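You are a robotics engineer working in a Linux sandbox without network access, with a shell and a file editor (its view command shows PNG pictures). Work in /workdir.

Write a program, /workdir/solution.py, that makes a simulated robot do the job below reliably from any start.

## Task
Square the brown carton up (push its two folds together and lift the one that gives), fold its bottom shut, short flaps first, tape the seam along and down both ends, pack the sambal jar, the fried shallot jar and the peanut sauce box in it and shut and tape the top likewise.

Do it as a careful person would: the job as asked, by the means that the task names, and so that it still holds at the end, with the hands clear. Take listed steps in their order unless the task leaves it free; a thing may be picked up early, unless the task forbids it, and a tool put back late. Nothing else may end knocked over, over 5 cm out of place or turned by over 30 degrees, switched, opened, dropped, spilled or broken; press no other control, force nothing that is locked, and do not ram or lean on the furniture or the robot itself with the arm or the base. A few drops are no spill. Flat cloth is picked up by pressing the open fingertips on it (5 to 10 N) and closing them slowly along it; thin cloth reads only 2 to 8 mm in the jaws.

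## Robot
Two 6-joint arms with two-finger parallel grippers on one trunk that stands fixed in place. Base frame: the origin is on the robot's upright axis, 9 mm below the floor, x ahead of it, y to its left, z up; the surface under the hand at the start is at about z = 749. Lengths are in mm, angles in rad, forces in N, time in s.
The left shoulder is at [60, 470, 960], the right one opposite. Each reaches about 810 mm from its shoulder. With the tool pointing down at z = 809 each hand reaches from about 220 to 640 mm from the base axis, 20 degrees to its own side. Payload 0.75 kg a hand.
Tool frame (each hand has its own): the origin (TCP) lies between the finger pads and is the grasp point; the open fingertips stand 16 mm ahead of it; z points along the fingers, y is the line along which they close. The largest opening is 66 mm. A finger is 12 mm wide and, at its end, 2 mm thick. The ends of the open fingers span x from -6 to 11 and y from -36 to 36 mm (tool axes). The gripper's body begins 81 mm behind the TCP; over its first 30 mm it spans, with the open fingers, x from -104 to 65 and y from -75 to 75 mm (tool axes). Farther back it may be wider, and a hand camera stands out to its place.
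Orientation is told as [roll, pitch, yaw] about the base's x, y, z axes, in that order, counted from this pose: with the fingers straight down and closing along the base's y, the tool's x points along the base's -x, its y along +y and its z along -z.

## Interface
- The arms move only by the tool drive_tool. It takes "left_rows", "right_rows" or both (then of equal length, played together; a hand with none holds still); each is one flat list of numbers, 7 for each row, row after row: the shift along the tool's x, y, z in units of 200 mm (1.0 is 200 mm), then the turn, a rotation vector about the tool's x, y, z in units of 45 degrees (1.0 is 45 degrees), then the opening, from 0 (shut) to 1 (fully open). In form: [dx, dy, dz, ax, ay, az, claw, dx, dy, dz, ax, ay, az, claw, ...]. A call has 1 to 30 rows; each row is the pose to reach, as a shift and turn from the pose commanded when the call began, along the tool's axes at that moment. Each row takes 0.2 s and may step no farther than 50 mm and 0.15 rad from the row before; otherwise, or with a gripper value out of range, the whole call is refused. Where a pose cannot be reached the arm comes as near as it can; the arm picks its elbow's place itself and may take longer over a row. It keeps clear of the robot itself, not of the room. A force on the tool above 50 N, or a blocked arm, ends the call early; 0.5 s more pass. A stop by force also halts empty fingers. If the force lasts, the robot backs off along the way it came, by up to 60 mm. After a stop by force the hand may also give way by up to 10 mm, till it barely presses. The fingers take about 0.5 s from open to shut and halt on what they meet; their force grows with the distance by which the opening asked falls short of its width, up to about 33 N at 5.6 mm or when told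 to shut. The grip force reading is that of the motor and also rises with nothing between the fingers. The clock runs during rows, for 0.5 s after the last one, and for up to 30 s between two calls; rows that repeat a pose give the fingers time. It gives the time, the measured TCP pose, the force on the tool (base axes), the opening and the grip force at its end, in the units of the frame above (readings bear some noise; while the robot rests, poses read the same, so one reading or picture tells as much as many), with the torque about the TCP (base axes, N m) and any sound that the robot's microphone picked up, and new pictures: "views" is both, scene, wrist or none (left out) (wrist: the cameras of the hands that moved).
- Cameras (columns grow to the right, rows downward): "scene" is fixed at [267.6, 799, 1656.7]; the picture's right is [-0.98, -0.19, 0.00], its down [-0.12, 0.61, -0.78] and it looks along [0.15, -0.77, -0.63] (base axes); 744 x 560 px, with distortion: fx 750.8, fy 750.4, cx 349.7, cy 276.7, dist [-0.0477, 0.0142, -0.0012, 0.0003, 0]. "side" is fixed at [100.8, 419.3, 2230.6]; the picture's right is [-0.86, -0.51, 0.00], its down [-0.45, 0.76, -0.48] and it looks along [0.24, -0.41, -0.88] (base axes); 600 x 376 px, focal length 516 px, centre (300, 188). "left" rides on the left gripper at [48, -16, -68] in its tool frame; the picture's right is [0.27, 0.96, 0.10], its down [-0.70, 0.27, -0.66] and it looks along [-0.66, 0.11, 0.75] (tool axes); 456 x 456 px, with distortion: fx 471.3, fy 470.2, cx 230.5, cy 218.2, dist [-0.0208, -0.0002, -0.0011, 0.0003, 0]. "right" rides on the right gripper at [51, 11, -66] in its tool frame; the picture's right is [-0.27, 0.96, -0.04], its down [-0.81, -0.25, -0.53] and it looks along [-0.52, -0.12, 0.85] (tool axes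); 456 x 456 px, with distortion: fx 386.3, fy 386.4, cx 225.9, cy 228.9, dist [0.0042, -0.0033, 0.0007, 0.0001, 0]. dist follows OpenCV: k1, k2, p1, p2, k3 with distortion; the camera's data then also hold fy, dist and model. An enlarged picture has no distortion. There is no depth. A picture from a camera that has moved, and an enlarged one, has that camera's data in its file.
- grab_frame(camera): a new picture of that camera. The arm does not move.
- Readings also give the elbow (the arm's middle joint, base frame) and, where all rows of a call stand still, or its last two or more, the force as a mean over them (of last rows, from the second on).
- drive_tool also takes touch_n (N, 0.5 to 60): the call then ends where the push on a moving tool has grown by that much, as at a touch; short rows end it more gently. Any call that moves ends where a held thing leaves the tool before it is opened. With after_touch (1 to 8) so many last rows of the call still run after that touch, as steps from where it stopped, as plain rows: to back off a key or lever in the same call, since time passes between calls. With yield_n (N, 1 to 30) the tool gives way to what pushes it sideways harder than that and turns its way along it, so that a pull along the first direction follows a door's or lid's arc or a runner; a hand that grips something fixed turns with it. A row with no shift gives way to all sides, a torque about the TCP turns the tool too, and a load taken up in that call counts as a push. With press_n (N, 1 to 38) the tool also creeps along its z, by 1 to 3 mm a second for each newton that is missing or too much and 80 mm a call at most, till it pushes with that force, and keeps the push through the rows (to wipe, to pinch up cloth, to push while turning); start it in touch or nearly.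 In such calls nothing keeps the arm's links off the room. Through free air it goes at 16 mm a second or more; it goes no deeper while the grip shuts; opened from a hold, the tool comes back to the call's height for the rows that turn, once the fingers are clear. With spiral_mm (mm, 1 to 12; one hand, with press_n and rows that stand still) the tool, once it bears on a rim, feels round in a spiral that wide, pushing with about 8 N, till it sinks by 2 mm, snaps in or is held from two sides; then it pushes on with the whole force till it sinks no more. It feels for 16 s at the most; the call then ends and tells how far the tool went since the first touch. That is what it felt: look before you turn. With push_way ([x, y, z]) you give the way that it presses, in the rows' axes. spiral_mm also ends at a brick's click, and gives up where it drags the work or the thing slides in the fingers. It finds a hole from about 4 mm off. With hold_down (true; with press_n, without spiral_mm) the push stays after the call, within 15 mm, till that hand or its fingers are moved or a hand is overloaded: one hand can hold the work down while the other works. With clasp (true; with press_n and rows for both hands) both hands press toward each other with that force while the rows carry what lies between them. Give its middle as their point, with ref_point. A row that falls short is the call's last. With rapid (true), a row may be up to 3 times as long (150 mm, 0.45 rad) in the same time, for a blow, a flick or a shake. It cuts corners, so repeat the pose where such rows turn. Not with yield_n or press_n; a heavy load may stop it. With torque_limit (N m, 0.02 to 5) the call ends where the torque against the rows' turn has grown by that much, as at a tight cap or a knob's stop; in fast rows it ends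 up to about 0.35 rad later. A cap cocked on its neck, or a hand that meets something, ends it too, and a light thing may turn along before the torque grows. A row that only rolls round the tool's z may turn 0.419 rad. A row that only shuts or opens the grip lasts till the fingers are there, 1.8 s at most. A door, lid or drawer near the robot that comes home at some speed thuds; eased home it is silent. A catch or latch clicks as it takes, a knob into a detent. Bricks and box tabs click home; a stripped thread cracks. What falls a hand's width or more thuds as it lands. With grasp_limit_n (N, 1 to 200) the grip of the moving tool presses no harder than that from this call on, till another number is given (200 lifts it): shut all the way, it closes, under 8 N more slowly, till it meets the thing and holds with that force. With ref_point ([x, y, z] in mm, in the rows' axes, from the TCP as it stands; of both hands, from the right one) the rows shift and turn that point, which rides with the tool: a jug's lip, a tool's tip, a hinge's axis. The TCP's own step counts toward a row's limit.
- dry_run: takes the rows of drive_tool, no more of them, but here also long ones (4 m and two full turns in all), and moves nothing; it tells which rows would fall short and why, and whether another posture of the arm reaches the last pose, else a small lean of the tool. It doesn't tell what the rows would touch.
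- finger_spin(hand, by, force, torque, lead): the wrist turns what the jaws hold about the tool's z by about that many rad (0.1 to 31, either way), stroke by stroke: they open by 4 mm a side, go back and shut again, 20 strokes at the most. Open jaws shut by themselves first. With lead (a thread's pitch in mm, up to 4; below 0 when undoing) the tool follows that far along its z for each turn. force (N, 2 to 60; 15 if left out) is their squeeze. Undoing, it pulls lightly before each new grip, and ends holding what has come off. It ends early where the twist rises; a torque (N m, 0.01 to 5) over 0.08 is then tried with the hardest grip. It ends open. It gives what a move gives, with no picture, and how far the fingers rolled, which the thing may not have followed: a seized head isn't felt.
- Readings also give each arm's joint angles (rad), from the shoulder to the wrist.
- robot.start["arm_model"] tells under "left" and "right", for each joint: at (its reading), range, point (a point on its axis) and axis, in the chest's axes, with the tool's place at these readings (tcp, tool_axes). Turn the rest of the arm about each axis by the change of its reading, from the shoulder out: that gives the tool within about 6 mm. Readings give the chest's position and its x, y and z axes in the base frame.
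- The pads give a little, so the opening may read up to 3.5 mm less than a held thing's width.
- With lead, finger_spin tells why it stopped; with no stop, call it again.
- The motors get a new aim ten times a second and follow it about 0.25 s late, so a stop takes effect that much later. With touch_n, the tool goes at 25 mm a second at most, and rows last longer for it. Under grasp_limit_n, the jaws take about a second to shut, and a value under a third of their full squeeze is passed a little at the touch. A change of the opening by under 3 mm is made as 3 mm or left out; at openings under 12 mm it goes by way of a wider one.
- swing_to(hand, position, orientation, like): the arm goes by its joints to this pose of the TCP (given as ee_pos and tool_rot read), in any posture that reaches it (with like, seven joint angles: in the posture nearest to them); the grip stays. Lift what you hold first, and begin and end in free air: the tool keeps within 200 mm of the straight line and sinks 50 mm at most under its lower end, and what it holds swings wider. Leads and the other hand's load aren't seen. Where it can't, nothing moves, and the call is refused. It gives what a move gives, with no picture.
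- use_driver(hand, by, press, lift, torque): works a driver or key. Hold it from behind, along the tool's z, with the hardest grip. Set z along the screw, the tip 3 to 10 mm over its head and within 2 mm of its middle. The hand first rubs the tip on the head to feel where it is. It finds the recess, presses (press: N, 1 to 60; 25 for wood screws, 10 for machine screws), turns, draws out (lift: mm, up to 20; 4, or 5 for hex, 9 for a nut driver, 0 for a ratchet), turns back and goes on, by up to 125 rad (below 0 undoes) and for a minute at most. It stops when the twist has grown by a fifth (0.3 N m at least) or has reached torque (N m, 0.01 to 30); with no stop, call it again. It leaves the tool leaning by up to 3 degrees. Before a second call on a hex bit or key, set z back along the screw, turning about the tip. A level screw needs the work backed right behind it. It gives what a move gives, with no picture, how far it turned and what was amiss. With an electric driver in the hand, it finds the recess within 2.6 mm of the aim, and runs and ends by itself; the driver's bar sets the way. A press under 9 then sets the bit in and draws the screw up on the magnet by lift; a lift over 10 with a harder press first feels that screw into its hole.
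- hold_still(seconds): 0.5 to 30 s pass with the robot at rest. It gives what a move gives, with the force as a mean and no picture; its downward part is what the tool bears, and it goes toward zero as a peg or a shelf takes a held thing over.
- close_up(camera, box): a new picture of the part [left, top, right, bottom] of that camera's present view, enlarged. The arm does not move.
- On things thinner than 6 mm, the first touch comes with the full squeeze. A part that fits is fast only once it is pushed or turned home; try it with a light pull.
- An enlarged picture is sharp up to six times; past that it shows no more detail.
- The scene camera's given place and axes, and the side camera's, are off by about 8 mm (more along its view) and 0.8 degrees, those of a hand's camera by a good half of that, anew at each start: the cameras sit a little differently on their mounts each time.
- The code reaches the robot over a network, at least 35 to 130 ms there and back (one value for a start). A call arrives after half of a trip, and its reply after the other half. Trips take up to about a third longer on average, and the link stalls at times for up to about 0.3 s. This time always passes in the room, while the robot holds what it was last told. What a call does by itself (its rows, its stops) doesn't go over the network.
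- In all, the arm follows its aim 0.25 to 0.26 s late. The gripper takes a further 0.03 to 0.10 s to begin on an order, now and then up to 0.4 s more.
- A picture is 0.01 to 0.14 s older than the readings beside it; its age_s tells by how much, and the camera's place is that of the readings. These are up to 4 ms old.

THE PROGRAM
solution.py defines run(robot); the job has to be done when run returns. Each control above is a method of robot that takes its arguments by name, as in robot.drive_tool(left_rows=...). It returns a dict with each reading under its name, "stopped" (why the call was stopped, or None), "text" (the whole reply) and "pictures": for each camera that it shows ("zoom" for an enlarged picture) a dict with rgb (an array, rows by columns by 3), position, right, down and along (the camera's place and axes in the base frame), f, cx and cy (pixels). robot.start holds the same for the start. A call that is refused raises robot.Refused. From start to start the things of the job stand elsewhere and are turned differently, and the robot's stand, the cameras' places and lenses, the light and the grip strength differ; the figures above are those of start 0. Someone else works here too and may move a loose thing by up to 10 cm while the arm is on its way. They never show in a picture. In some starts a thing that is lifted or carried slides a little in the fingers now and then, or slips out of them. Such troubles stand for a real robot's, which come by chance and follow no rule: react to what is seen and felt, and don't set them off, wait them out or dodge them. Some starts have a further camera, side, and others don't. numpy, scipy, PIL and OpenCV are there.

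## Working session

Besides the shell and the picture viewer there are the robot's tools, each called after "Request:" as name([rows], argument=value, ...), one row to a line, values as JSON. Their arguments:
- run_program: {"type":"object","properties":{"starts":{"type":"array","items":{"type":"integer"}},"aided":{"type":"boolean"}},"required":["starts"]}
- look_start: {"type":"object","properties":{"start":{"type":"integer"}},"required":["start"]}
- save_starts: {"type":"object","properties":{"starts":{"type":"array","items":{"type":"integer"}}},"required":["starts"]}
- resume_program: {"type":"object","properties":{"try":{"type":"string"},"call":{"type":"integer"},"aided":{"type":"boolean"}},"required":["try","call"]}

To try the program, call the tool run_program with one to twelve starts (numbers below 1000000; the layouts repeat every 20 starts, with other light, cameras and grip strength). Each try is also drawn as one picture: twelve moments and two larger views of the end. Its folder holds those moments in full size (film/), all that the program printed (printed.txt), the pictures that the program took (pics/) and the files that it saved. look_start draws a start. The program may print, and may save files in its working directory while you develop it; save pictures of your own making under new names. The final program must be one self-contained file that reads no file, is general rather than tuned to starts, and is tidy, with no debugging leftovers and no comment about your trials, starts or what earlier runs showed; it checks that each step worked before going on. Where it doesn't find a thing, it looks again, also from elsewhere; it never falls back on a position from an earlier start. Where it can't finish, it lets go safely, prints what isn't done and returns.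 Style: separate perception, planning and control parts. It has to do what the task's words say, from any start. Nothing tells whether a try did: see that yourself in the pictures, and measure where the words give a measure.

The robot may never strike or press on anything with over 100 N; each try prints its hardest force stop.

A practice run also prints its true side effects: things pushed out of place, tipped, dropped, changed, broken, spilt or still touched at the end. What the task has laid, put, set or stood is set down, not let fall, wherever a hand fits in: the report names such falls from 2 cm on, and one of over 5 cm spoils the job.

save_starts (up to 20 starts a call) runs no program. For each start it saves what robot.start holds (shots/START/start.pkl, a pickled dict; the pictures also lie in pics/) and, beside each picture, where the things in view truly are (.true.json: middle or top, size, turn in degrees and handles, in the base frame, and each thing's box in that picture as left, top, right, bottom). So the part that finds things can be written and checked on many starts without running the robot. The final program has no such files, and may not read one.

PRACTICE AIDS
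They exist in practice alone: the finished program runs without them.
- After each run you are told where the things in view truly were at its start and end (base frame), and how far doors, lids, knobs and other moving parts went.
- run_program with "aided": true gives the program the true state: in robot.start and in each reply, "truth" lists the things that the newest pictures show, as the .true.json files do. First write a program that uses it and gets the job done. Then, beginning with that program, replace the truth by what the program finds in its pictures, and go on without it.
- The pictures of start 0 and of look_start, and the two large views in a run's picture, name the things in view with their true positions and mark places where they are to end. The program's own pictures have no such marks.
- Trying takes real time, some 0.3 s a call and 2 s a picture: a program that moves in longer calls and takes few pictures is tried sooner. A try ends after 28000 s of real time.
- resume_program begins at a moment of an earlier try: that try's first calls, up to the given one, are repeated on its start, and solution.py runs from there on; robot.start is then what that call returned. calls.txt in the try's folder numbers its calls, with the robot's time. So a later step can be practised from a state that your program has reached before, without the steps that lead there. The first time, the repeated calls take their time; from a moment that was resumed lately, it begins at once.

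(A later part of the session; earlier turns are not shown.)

```bash
cd /workdir && ls && wc -l src/*.py && cat f.sh b.sh && cat src/a_geometry.py src/b_kinematics.py src/c_control.py
```

```text
__pycache__
b.sh
exp
f.sh
g.sh
l.sh
lq.sh
ls.sh
mk.sh
mont.py
old
pics
runs
shots
solution.py
src
start0
t.sh
tmp
   188 src/a_geometry.py
   183 src/b_kinematics.py
   243 src/c_control.py
   247 src/d_vision.py
    91 src/dev.py
   323 src/e2_wire.py
    90 src/e2x_table.py
   114 src/e_calib.py
   172 src/f_model.py
   179 src/g_route.py
   197 src/h2_eyes.py
   369 src/h_plan.py
   434 src/i_skills.py
   180 src/j_job.py
  3010 total
#!/bin/bash
cd /workdir
cat src/a_geometry.py src/b_kinematics.py src/c_control.py src/f_model.py src/d_vision.py src/e_calib.py src/e2*.py src/g_route.py src/h_plan.py src/h2*.py src/i_skills.py src/j_job.py > solution.py; python3 -m py_compile solution.py
#!/bin/bash
# b.sh harness.py [resume state path or -] [stop step]
cd /workdir; R=None; [ -n "$2" ] && [ "$2" != - ] && R="'$2'"; echo "RESUME=$R; STOP=${3:-None}" > tmp/cfg.py
cat src/a_geometry.py src/b_kinematics.py src/c_control.py src/f_model.py src/d_vision.py src/e_calib.py src/e2*.py src/g_route.py src/h_plan.py src/h2*.py src/i_skills.py src/j_job.py src/dev.py tmp/cfg.py $1 2>/dev/null > solution.py; python3 -m py_compile solution.py
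"""Erects a flat carton, tapes its bottom, packs two jars and a box in it, and shuts and tapes its top.

The parts, in order: geometry, kinematics, control, models of the things, perception, planning,
skills and the job, which checks each step and tries it again where it did not work.
"""

import collections
import contextlib
import copy
import functools
import itertools
from dataclasses import dataclass, field, replace

import cv2
import numpy as np
from scipy.spatial.transform import Rotation

# ======================================================================================
# Geometry. Lengths are in mm, angles in rad, poses are 4 x 4 matrices in the base frame.
# ======================================================================================

X, Y, UP = np.eye(3)
HANDS = ("left", "right")
OTHER = {"left": "right", "right": "left"}
rad, deg = np.radians, np.degrees


class Trouble(Exception):
    """A step cannot be planned or did not work."""


class OutOfReach(Trouble):
    """A hand cannot get to where it should."""


def require(condition, complaint, kind=Trouble):
    if not condition:
        raise kind(complaint)


def vec(*values):
    return np.array(values, float)


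def norm(v):
    return np.linalg.norm(v, axis=-1)


def unit(v):
    v = np.asarray(v, float)
    return v / np.maximum(norm(v), 1e-12)[..., None]


def wrap(angle, period=2 * np.pi):
    return (angle + period / 2) % period - period / 2


def heading(v):
    return np.arctan2(v[1], v[0])


def along(yaw):
    return vec(np.cos(yaw), np.sin(yaw), 0)


def level(v):
    return np.asarray(v, float) * [1, 1, 0]


def expm(rotvec):
    return cv2.Rodrigues(np.asarray(rotvec, float))[0]


def logm(R):
    return Rotation.from_matrix(R).as_rotvec()


def frame(R=np.eye(3), p=(0, 0, 0)):
    T = np.eye(4)
    T[:3, :3], T[:3, 3] = R, p
    return T


def shift(*p):
    return frame(p=np.ravel(p))


def spin(axis, angle):
    """Turn about coordinate axis 0, 1 or 2; an array of angles gives an array of poses."""
    T = np.zeros(np.shape(angle) + (4, 4))
    i, j = (axis + 1) % 3, (axis + 2) % 3
    T[..., axis, axis] = T[..., 3, 3] = 1
    T[..., i, i] = T[..., j, j] = np.cos(angle)
    T[..., j, i] = np.sin(angle)
    T[..., i, j] = -T[..., j, i]
    return T


def planar(x, y, z, yaw):
    return shift(x, y, z) @ spin(2, yaw)


def nudge(v):
    """Pose from three shifts and a rotation vector."""
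    return frame(expm(v[3:6]), v[:3])


def about(point, rotvec):
    R = expm(rotvec)
    return frame(R, point - R @ point)


def inv(T):
    return frame(T[:3, :3].T, -T[:3, :3].T @ T[:3, 3])


def apply(T, points):
    return np.asarray(points, float) @ T[:3, :3].T + T[:3, 3]


def gap(A, B):
    """Distance and angle between two poses."""
    cos = (np.einsum("...ij,...ij", A[..., :3, :3], B[..., :3, :3]) - 1) / 2
    return norm(A[..., :3, 3] - B[..., :3, 3]), np.arccos(np.clip(cos, -1, 1))


def close_to(A, B, distance, degrees):
    return bool(np.less(gap(A, B), (distance, rad(degrees))).all())


def blend(A, B, t):
    R = A[:3, :3] @ expm(t * logm(A[:3, :3].T @ B[:3, :3]))
    return frame(R, (1 - t) * A[:3, 3] + t * B[:3, 3])


def aim(z, x=None, y=None):
    """Axes with this z, and with x or y as near as can be to the direction given."""
    z = unit(z)
    x = unit(np.cross(y, z) if x is None else x - z * (x @ z))
    return np.c_[x, np.cross(z, x), z]


def lean(toward, angle):
    """The direction straight down, swung by an angle toward a level direction."""
    return unit(level(toward)) * np.sin(angle) - UP * np.cos(angle)


CORNERS = np.array(list(itertools.product((-1., 1.), repeat=3)))


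@dataclass
class Box:
    pose: np.ndarray
    half: np.ndarray

    @classmethod
    def spanning(cls, low, high, pose=np.eye(4)):
        low, high = np.asarray(low, float), np.asarray(high, float)
        return cls(pose @ shift((low + high) / 2), np.abs(high - low) / 2)

    def corners(self):
        return apply(self.pose, CORNERS * self.half)

    def _beyond(self, points):
        return np.abs(points) - self.half

    def distance(self, points):
        out = self._beyond((points - self.pose[:3, 3]) @ self.pose[:3, :3])
        return norm(np.maximum(out, 0)) + np.minimum(out.max(-1), 0)

    def hides(self, points, eye):
        start = (points - self.pose[:3, 3]) @ self.pose[:3, :3]
        way = (eye - points) @ self.pose[:3, :3] + 1e-9
        a, b = (-self.half - start) / way, (self.half - start) / way
        return np.maximum(np.minimum(a, b).max(-1), 0) < np.minimum(np.maximum(a, b).min(-1), 1)


class Drum(Box):
    """A box of which only the cylinder round its z is solid."""

    def _beyond(self, points):
        return np.stack([norm(points[..., :2]), np.abs(points[..., 2])], -1) - self.half[1:]


def beads(a, b, count):
    """A row of spheres (x, y, z, radius) from one to another."""
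    return np.linspace(a, b, count)


# ======================================================================================
# Kinematics
# ======================================================================================

TOOL_DOWN = np.diag([-1., 1., -1.])
FINGERTIP = 16.
OPENING = 66.


def tips_at(point, R):
    """Tool pose that puts the point between the fingertips at a place."""
    return frame(R, point - FINGERTIP * R[:, 2])


class Arm:
    """One arm's geometry: as its motors tell it, and as it truly is once calibrated."""

    UPPER = vec(60, 0, 300)
    FORE, HAND = 300., 200.
    # Expected size of each error: joint zeros, base shift and turn, camera mount shift and
    # turn, link lengths, link skews.
    ERROR_SCALE = np.r_[.04, .012, .012, .08, .04, .06, 3, 3, 3, .008, .008, .004,
                        4, 4, 4, .008, .008, .001, 1, 1, .003, .003, .005, .003]
    # Lag of each joint behind its command in degrees: friction, its growth for each N m of
    # load, and the sag for each N m.
    FRICTION = rad([.28, .19, .44, .17, .14, .27])
    LOAD_FRICTION = rad([0, .072, 0, 0, 0, 0])
    SAG = rad([0, .155, .16, .61, .5, 3.])
    STIFFNESS = vec(56, 300, 260, 80, 60, 18)      # N m for each rad

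    def __init__(self, hand, start):
        model = start["arm_model"][hand]
        self.hand = hand
        self.shoulder = vec(*start["chest position"]) + model["point"][1]
        self.sign = vec(-1, 1, 1, -1, 1, -1) if hand == "left" else np.ones(6)
        self.low, self.high = np.delete(model["range"], 2, 0).T
        self.camera_place = apply(inv(self.read_pose(start)), start["pictures"][hand]["position"])
        self.set_error(np.zeros(len(self.ERROR_SCALE)))
        self.ideal = self.fixed

    def set_error(self, e):
        self.error = e
        self.mount = nudge(e[12:18])
        self.fixed = [shift(self.shoulder) @ nudge(e[6:12]),
                      spin(0, e[20]),
                      shift(self.UPPER + e[18] * UP) @ spin(0, e[21]) @ spin(1, -np.pi / 2),
                      spin(2, e[22]) @ shift(self.FORE + e[19], 0, 0),
                      spin(2, e[23]),
                      shift(self.HAND, 0, 0) @ spin(1, np.pi / 2)]

    def read_pose(self, reading):
        R = Rotation.from_euler("xyz", reading[self.hand + "_tool_rot"]).as_matrix()
        return frame(R @ TOOL_DOWN, reading[self.hand + "_ee_pos"])

    def read_joints(self, reading):
        return self.ideal_joints(self.read_pose(reading), np.delete(reading[self.hand + "_joint angles"], 2) * self.sign)

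    def ideal_joints(self, read_pose, rough):
        """Joint readings refined by the pose reading, which bears less noise."""
        fine = self._joints(shift(-self.shoulder) @ read_pose, rough)
        return fine if fine is not None and np.abs(fine - rough).max() < .012 else rough

    def links(self, q, ideal=False):
        """Frames of the six links, the tool's last, for one set of joint readings or many."""
        q = np.asarray(q) + (0 if ideal else self.error[:6])
        T, frames = np.eye(4), []
        for i, (fixed, axis) in enumerate(zip(self.ideal if ideal else self.fixed, (2, 1, 1, 0, 1, 2))):
            T = T @ fixed @ spin(axis, q[..., i])
            frames.append(T)
        return frames

    def tool(self, q, ideal=False):
        return self.links(q, ideal)[-1]

    def _joints(self, T, near):
        wrist = T[:3, 3] - self.HAND * T[:3, 2]
        out, upper = np.hypot(*wrist[:2]), norm(self.UPPER)
        cos = (wrist @ wrist - upper ** 2 - self.FORE ** 2) / (2 * upper * self.FORE)
        if abs(cos) > 1:
            return None
        bend, crank = np.arccos(cos), np.arctan2(self.UPPER[0], self.UPPER[2])
        slope = np.arctan2(out, wrist[2]) - np.arctan2(self.FORE * np.sin(bend), upper + self.FORE * cos)
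        M = (spin(2, heading(wrist)) @ spin(1, slope + bend - np.pi / 2))[:3, :3].T @ T[:3, :3]
        q = vec(heading(wrist), slope - crank, bend + crank, np.arctan2(M[1, 2], -M[2, 2]),
                np.arccos(np.clip(M[0, 2], -1, 1)), np.arctan2(M[0, 1], -M[0, 0]))
        if near is None:
            return q
        return near + min(wrap(q - near), wrap(self.flipped(q) - near), key=lambda d: np.abs(d).sum())

    def joints(self, T, near=None):
        """Joint readings at which the tool truly has this pose, or None."""
        zero, wish, base = self.error[:6], T, inv(self.fixed[0])
        for _ in range(2):
            q = self._joints(base @ wish, None if near is None else near + zero)
            if q is None:
                return None
            near = q - zero
            wish = T @ inv(self.tool(near)) @ wish
        return near if self.leeway(near) > 0 else None

    def postures(self, T):
        """The joint readings for a pose with the wrist bent either way, as far as they can be reached."""
        q = self._joints(inv(self.fixed[0]) @ T, None)
        if q is None:
            return []
        found = (self.joints(T, wrap(near - self.error[:6])) for near in (q, self.flipped(q)))
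        return [q for q in found if q is not None]

    @staticmethod
    def flipped(q):
        return q * [1, 1, 1, 1, -1, 1] + [0, 0, 0, np.pi, 0, np.pi]

    def leeway(self, q):
        """How far (rad) a posture is from the joints' ends, a stretched arm and a straight wrist."""
        ends = np.minimum(q - self.low, self.high - q).min(-1) - .02
        return np.minimum(ends, np.minimum(q[..., 2] - .36, np.abs(q[..., 4]) - .1))

    def unfolded(self, q):
        """Whether the hand stays well away from its own arm's base and upper arm."""
        frames = self.links(q)
        hand = frames[5][..., :3, 3] - 60 * frames[5][..., :3, 2]
        column = [self.shoulder - 90 * UP, self.shoulder, (self.shoulder + frames[2][..., :3, 3]) / 2]
        return np.min([norm(hand - point) for point in column], 0) > 175

    def follow(self, q, poses, step=8.):
        """Joint path from a posture along straight lines through these poses, or None."""
        path, here = [q], self.tool(q)
        for there in poses:
            distance, angle = gap(here, there)
            count = int(max(distance, angle * 150) / step) + 1
            for i in range(1, count + 1):
                q = self.joints(blend(here, there, i / count), path[-1])
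                if q is None or np.abs(q - path[-1]).max() > .2 + step / 40:
                    return None
                path.append(q)
            here = there

    def levers(self, q, point):
        """How far (m) a point of the tool goes along the base's axes for each rad of each joint."""
        frames = self.links(q)
        place = apply(frames[5], point)
        return np.array([np.cross(T[:3, axis], place - T[:3, 3]) for T, axis in zip(frames, (2, 1, 1, 0, 1, 2))]) / 1000

    def weight_torque(self, q, load=(0., (0, 0, 0))):
        """Torque (N m) that the arm's weight and a load (kg, place on the tool) put on each joint."""
        frames = self.links(q)
        parts = [(1, .8, .65 * self.UPPER), (2, .8, (self.FORE / 2, 0, 0)), (5, .85, (0, 0, -110)), (5, *load)]
        torque = np.zeros(6)
        for link, mass, place in parts:
            place = apply(frames[link], place)
            for i, axis in enumerate((2, 1, 1, 0, 1, 2)[:link + 1]):
                lever, pivot = place - frames[i][:3, 3], frames[i][:3, axis]
                torque[i] += 9.81e-3 * mass * (lever[0] * pivot[1] - lever[1] * pivot[0])
        return torque

    def parts(self, opening):
        """The arm's convex parts, each as its link and its spheres."""
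        parts = [(1, beads((0, 0, 0, 55), (0, 0, 300, 40), 7)),
                 (2, beads((-30, 0, 0, 55), (50, 0, 0, 52), 3)),
                 (2, beads((80, 0, 0, 32), (300, 0, 0, 30), 9)),
                 (4, beads((25, 0, 5, 28), (60, 0, 12, 31), 3)),
                 (5, beads((-12, 0, -140, 30), (-12, 0, -115, 30), 2)),
                 (5, np.r_[beads((-50, 0, -125, 14), (-62, 0, -125, 14), 2),
                           *[beads((-78, y, -122, 19), (-98, y, -113, 18), 2) for y in (-11, 11)]]),
                 (5, np.r_[*[beads((x, -64, -86, 14), (x, 64, -86, 14), 11) for x in (-8, 8)]]),
                 (5, beads((22, 0, -88, 10), (*(self.camera_place + [3, 0, -11]), 15), 3))]
        for side in (-1, 1):
            y = side * opening / 2
            parts.append((5, np.r_[*[np.r_[beads((4 * e, y + 1.5 * side, 14, 2), (13 * e, y + 14 * side, -36, 9), 9),
                                           beads((18 * e, y + 16 * side, -50, 10), (10 * e, y + 16 * side, -66, 10), 2)]
                                     for e in (-1, 1)]]))
        return parts

    def spheres(self, q, opening, held=None):
        """Centres (for each posture) and radii of spheres that cover the arm and what it holds."""
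        frames = self.links(np.atleast_2d(q))
        parts = self.parts(opening) + ([] if held is None else [(5, held)])
        centres = [s[:, :3] @ frames[link][:, :3, :3].transpose(0, 2, 1) + frames[link][:, None, :3, 3]
                   for link, s in parts]
        return np.concatenate(centres, 1), np.concatenate([s[:, 3] for _, s in parts])


# ======================================================================================
# Control
# ======================================================================================

class Stopped(Trouble):
    """The robot ended a move by itself."""


@dataclass
class Drive:
    """What one arm has been told."""
    goal: np.ndarray                 # the joint readings wished for
    sent: np.ndarray                 # the pose last commanded
    claw: float = 1.
    way: np.ndarray = field(default_factory=lambda: np.zeros(6))     # each joint's last direction
    trim: np.ndarray = field(default_factory=lambda: np.zeros(6))    # learned from its lag
    push: np.ndarray = field(default_factory=lambda: np.zeros(3))    # force, in N
    point: tuple = (0, 0, FINGERTIP)                                 # where on the tool it acts
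    load: tuple = (0., (0, 0, 0))
    held: np.ndarray = None          # spheres that cover what it holds, in the tool's frame
    width: float = 0.                # of what it holds
    twist: float = 0.


class Rig:
    """Drives both arms along joint paths, making up for their friction and sag."""

    ROW_TIME, MAX_ROWS = .2, 30
    PRY = (0, 3.5, 6.5, 12), rad([0, 14, 21, 28])      # how far the fingers part as a bar turns between them

    def __init__(self, robot):
        self.robot = robot
        self.reading, self.sounds = robot.start, ""
        self.arms = {h: Arm(h, robot.start) for h in HANDS}
        self.drives = {h: Drive(self.joints(h), self.arms[h].read_pose(self.reading), self.opening(h) / OPENING)
                       for h in HANDS}

    def joints(self, hand):
        return self.arms[hand].read_joints(self.reading)

    def tool(self, hand):
        return self.arms[hand].tool(self.joints(hand))

    def tips(self, hand):
        return apply(self.tool(hand), FINGERTIP * UP)

    def goal(self, hand):
        return self.arms[hand].tool(self.drives[hand].goal)

    def lag(self, hand):
        """How far the tool is from where it is wished."""
        return self.tips(hand) - apply(self.goal(hand), FINGERTIP * UP)

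    def opening(self, hand):
        return float(np.clip(self.reading[hand + "_opening"], 0, OPENING))

    def wait(self, seconds):
        self.reading = self.robot.hold_still(seconds=seconds)

    def _command(self, hand, q):
        """The pose to command so that the joints come to read q."""
        arm, drive = self.arms[hand], self.drives[hand]
        step = q - drive.goal
        drive.way = np.clip(drive.way + step / .002, -1, 1)
        drive.trim = drive.trim * np.exp(-np.abs(step).max() / .6)
        drive.goal = q
        torque = arm.weight_torque(q, drive.load)
        ahead = drive.way * (arm.FRICTION + arm.LOAD_FRICTION * np.abs(torque)) - arm.SAG * torque + drive.trim
        if drive.push.any():
            ahead += arm.levers(q, drive.point) @ drive.push / arm.STIFFNESS
        return arm.tool(np.clip(q + ahead, arm.low + .003, arm.high - .003), ideal=True)

    def _send(self, rows, **options):
        """Play rows of (pose, claw) for each hand, splitting steps and calls that are too long."""
        played = {h: [(self.drives[h].sent, None)] for h in rows}
        for row in zip(*rows.values()):
            last = [played[h][-1][0] for h in rows]
            parts = 1 + int(max(max(np.divide(gap(a, b), (48, .145))) for a, (b, _) in zip(last, row)))
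            for hand, a, (b, claw) in zip(rows, last, row):
                played[hand] += [(blend(a, b, (i + 1) / parts), claw) for i in range(parts)]
        count = len(next(iter(played.values()))) - 1
        for chunk in np.array_split(np.arange(1, count + 1), -(-count // self.MAX_ROWS)):
            arguments = {}
            for hand in rows:
                back, flat = inv(self.drives[hand].sent), []
                for pose, claw in (played[hand][i] for i in chunk):
                    step = back @ pose
                    flat += [*(step[:3, 3] / 200), *(logm(step[:3, :3]) / rad(45)), claw]
                    self.drives[hand].sent, self.drives[hand].claw = pose, claw
                arguments[hand + "_rows"] = [float(v) for v in flat]
            self.reading = self.robot.drive_tool(**arguments, **options)
            self.sounds += str(self.reading.get("heard") or "")
            short = [line for line in self.reading["text"].splitlines() if "out of reach" in line]
            if self.reading["stopped"] or short:
                for hand in rows:
                    self.restart(hand, known=bool(self.reading["stopped"]))
                raise Stopped(self.reading["stopped"] or short[0])

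    def restart(self, hand, known=False):
        """Go on from where an arm has come to rest; unless its commanded pose is known to be that, command it anew."""
        arm, drive = self.arms[hand], self.drives[hand]
        drive.goal, drive.sent = self.joints(hand), arm.read_pose(self.reading)
        drive.way, drive.trim, drive.push = np.zeros(6), np.zeros(6), np.zeros(3)
        if not known:
            self.swing(hand, drive.goal)

    def swing(self, hand, q):
        """Take an arm by its joints to a posture close by; tells whether the robot did."""
        drive = self.drives[hand]
        before, pose = drive.goal, self._command(hand, q)
        try:
            self.reading = self.robot.swing_to(
                hand=hand, position=pose[:3, 3].tolist(), like=np.insert(q * self.arms[hand].sign, 2, 0).tolist(),
                orientation=Rotation.from_matrix(pose[:3, :3] @ TOOL_DOWN).as_euler("xyz").tolist())
        except self.robot.Refused:
            drive.goal = before
            return False
        drive.sent = pose
        if self.reading["stopped"]:
            self.restart(hand, known=True)
            raise Stopped(self.reading["stopped"])
        return True

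    def traverse(self, hand, path, speed):
        """Follow a joint path through free air. Rows cannot take the wrist through straight, so there it swings."""
        bent = np.flatnonzero(np.abs(path[:, 4]) > .16)
        bent = np.unique(np.r_[0, bent, len(path) - 1])
        first = 0
        for a, b in itertools.pairwise(bent):
            if b > a + 1 or path[a, 4] * path[b, 4] < 0:
                if a > first:
                    self.play({hand: path[first:a + 1]}, speed)
                first = b if self.swing(hand, path[b]) else a
        if first < len(path) - 1:
            self.play({hand: path[first:]}, speed)

    def play(self, paths, speed=150., push=None, opening=None, **options):
        """Move along joint paths (of equal length if both hands move), starting and ending gently.

        On the way, the force with which a hand pushes changes to the one given for it in push,
        and the fingers go to the opening, if one is given.
        """
        effort = 0
        for hand, path in paths.items():
            poses = self.arms[hand].tool(path)
            distance, angle = gap(poses[:-1], poses[1:])
            turn = np.maximum(angle, .6 * np.abs(np.diff(path, axis=0)).max(1))
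            effort = np.maximum(effort, np.maximum(distance / speed, turn / min(.65, speed / 180)))
        clock = np.r_[0, np.cumsum(effort + 1e-6)]
        forces = {h: (self.drives[h].push, (push or {}).get(h, self.drives[h].push)) for h in paths}
        count = int(np.ceil(max(clock[-1] / self.ROW_TIME, *(norm(b - a) / 4 for a, b in forces.values())))) + 2
        pace = np.minimum(np.minimum(np.arange(1, count + 1), np.arange(count, 0, -1)), 3)
        times = np.cumsum(pace) / pace.sum() * clock[-1]
        rows = {h: [] for h in paths}
        for hand, path in paths.items():
            samples = np.array([np.interp(times, clock, column) for column in np.transpose(path)]).T
            drive = self.drives[hand]
            claws = np.interp(times, clock[[0, -1]], (drive.claw, drive.claw if opening is None else opening / OPENING))
            for q, drive.push, claw in zip(samples, np.linspace(*forces[hand], count + 1)[1:], claws):
                rows[hand].append((self._command(hand, q), claw))
        self._send(rows, **options)

    def lines(self, ways):
        """Joint paths of equal length that take each hand straight through its poses."""
        legs = {h: [self.drives[h].goal[None]] for h in ways}
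        for poses in zip(*ways.values(), strict=True):
            found = [self.arms[h].follow(legs[h][-1][-1], [pose]) for h, pose in zip(ways, poses)]
            for hand, path in zip(ways, found):
                require(path is not None, f"a way of the {hand} hand is out of its reach", OutOfReach)
            share = np.linspace(0, 1, max(map(len, found)))[1:]
            for hand, path in zip(ways, found):
                legs[hand].append(np.array([np.interp(share, np.linspace(0, 1, len(path)), c) for c in path.T]).T)
        return {h: np.concatenate(leg) for h, leg in legs.items()}

    def move(self, ways, speed=100., settle=False, **options):
        """Take each hand straight to a pose, or through a list of poses."""
        self.play(self.lines({h: w if isinstance(w, list) else [w] for h, w in ways.items()}), speed, **options)
        if settle:
            self.settle(*ways)

    def move_by(self, hand, step, speed=100., **options):
        self.move({hand: shift(step) @ self.goal(hand)}, speed, **options)

    def press(self, forces):
        """Change the force with which hands push, where they are."""
        self.play({h: np.array([self.drives[h].goal] * 2) for h in forces}, push=forces)

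    def settle(self, *hands, within=1.2):
        """In free air, work off what the joints still lag."""
        for _ in range(4):
            rows = {}
            for hand in hands:
                drive = self.drives[hand]
                distance, angle = gap(self.tool(hand), self.goal(hand))
                if max(distance, 150 * angle) > within:
                    lag = drive.goal - self.joints(hand)
                    off = np.abs(lag) > .0012
                    drive.trim = np.clip(drive.trim + .85 * lag * off, -.05, .05)
                    drive.way = np.where(off, np.sign(lag), drive.way)
                    rows[hand] = [(self._command(hand, drive.goal), drive.claw)] * 2
            if not rows:
                return
            self._send(rows)

    def relax(self, *hands):
        self.press({hand: np.zeros(3) for hand in hands})

    def _fingers(self, hand, opening, force, rows):
        self._send({hand: [(self.drives[hand].sent, opening / OPENING)] * rows}, grasp_limit_n=force)

    def open(self, hand, opening):
        if abs(opening - self.drives[hand].claw * OPENING) > 1:
            self._fingers(hand, opening, 200, 4)

    def grip(self, hand, force=200):
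        """Shut the fingers with at most a force; gives the width of what they hold."""
        self._fingers(hand, 0, force, 8)
        return self.opening(hand)

    def take(self, hand, spheres, mass, balance, point):
        """From now on a hand bears a thing: its spheres, mass, centre of mass and the point at which it pushes."""
        drive, back = self.drives[hand], inv(self.goal(hand))
        drive.held = np.c_[apply(back, spheres[:, :3]), spheres[:, 3]]
        drive.load, drive.point, drive.width = (mass, apply(back, balance)), apply(back, point), self.opening(hand)

    def holds(self, hand):
        return self.drives[hand].held is not None and self.opening(hand) > self.drives[hand].width - 8

    def twist(self, hand):
        """How far a held thing has given way about the tool's z, as told by how far it pries the fingers apart."""
        drive, R = self.drives[hand], self.tool(hand)[:3, :3]
        mass, balance = drive.load
        pushed, weighed = np.cross(drive.point, -drive.push @ R)[2], np.cross(balance, -9.81 * mass * UP @ R)[2]
        way = pushed if abs(pushed) > 300 else drive.twist if abs(drive.twist) > .04 else pushed + weighed
        drive.twist = np.sign(way) * np.interp(self.opening(hand) - drive.width, *self.PRY)
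        return drive.twist

    def release(self, hand, opening):
        drive = self.drives[hand]
        drive.held, drive.load, drive.point = None, Drive.load, Drive.point
        self.relax(hand)
        self.open(hand, opening)
```

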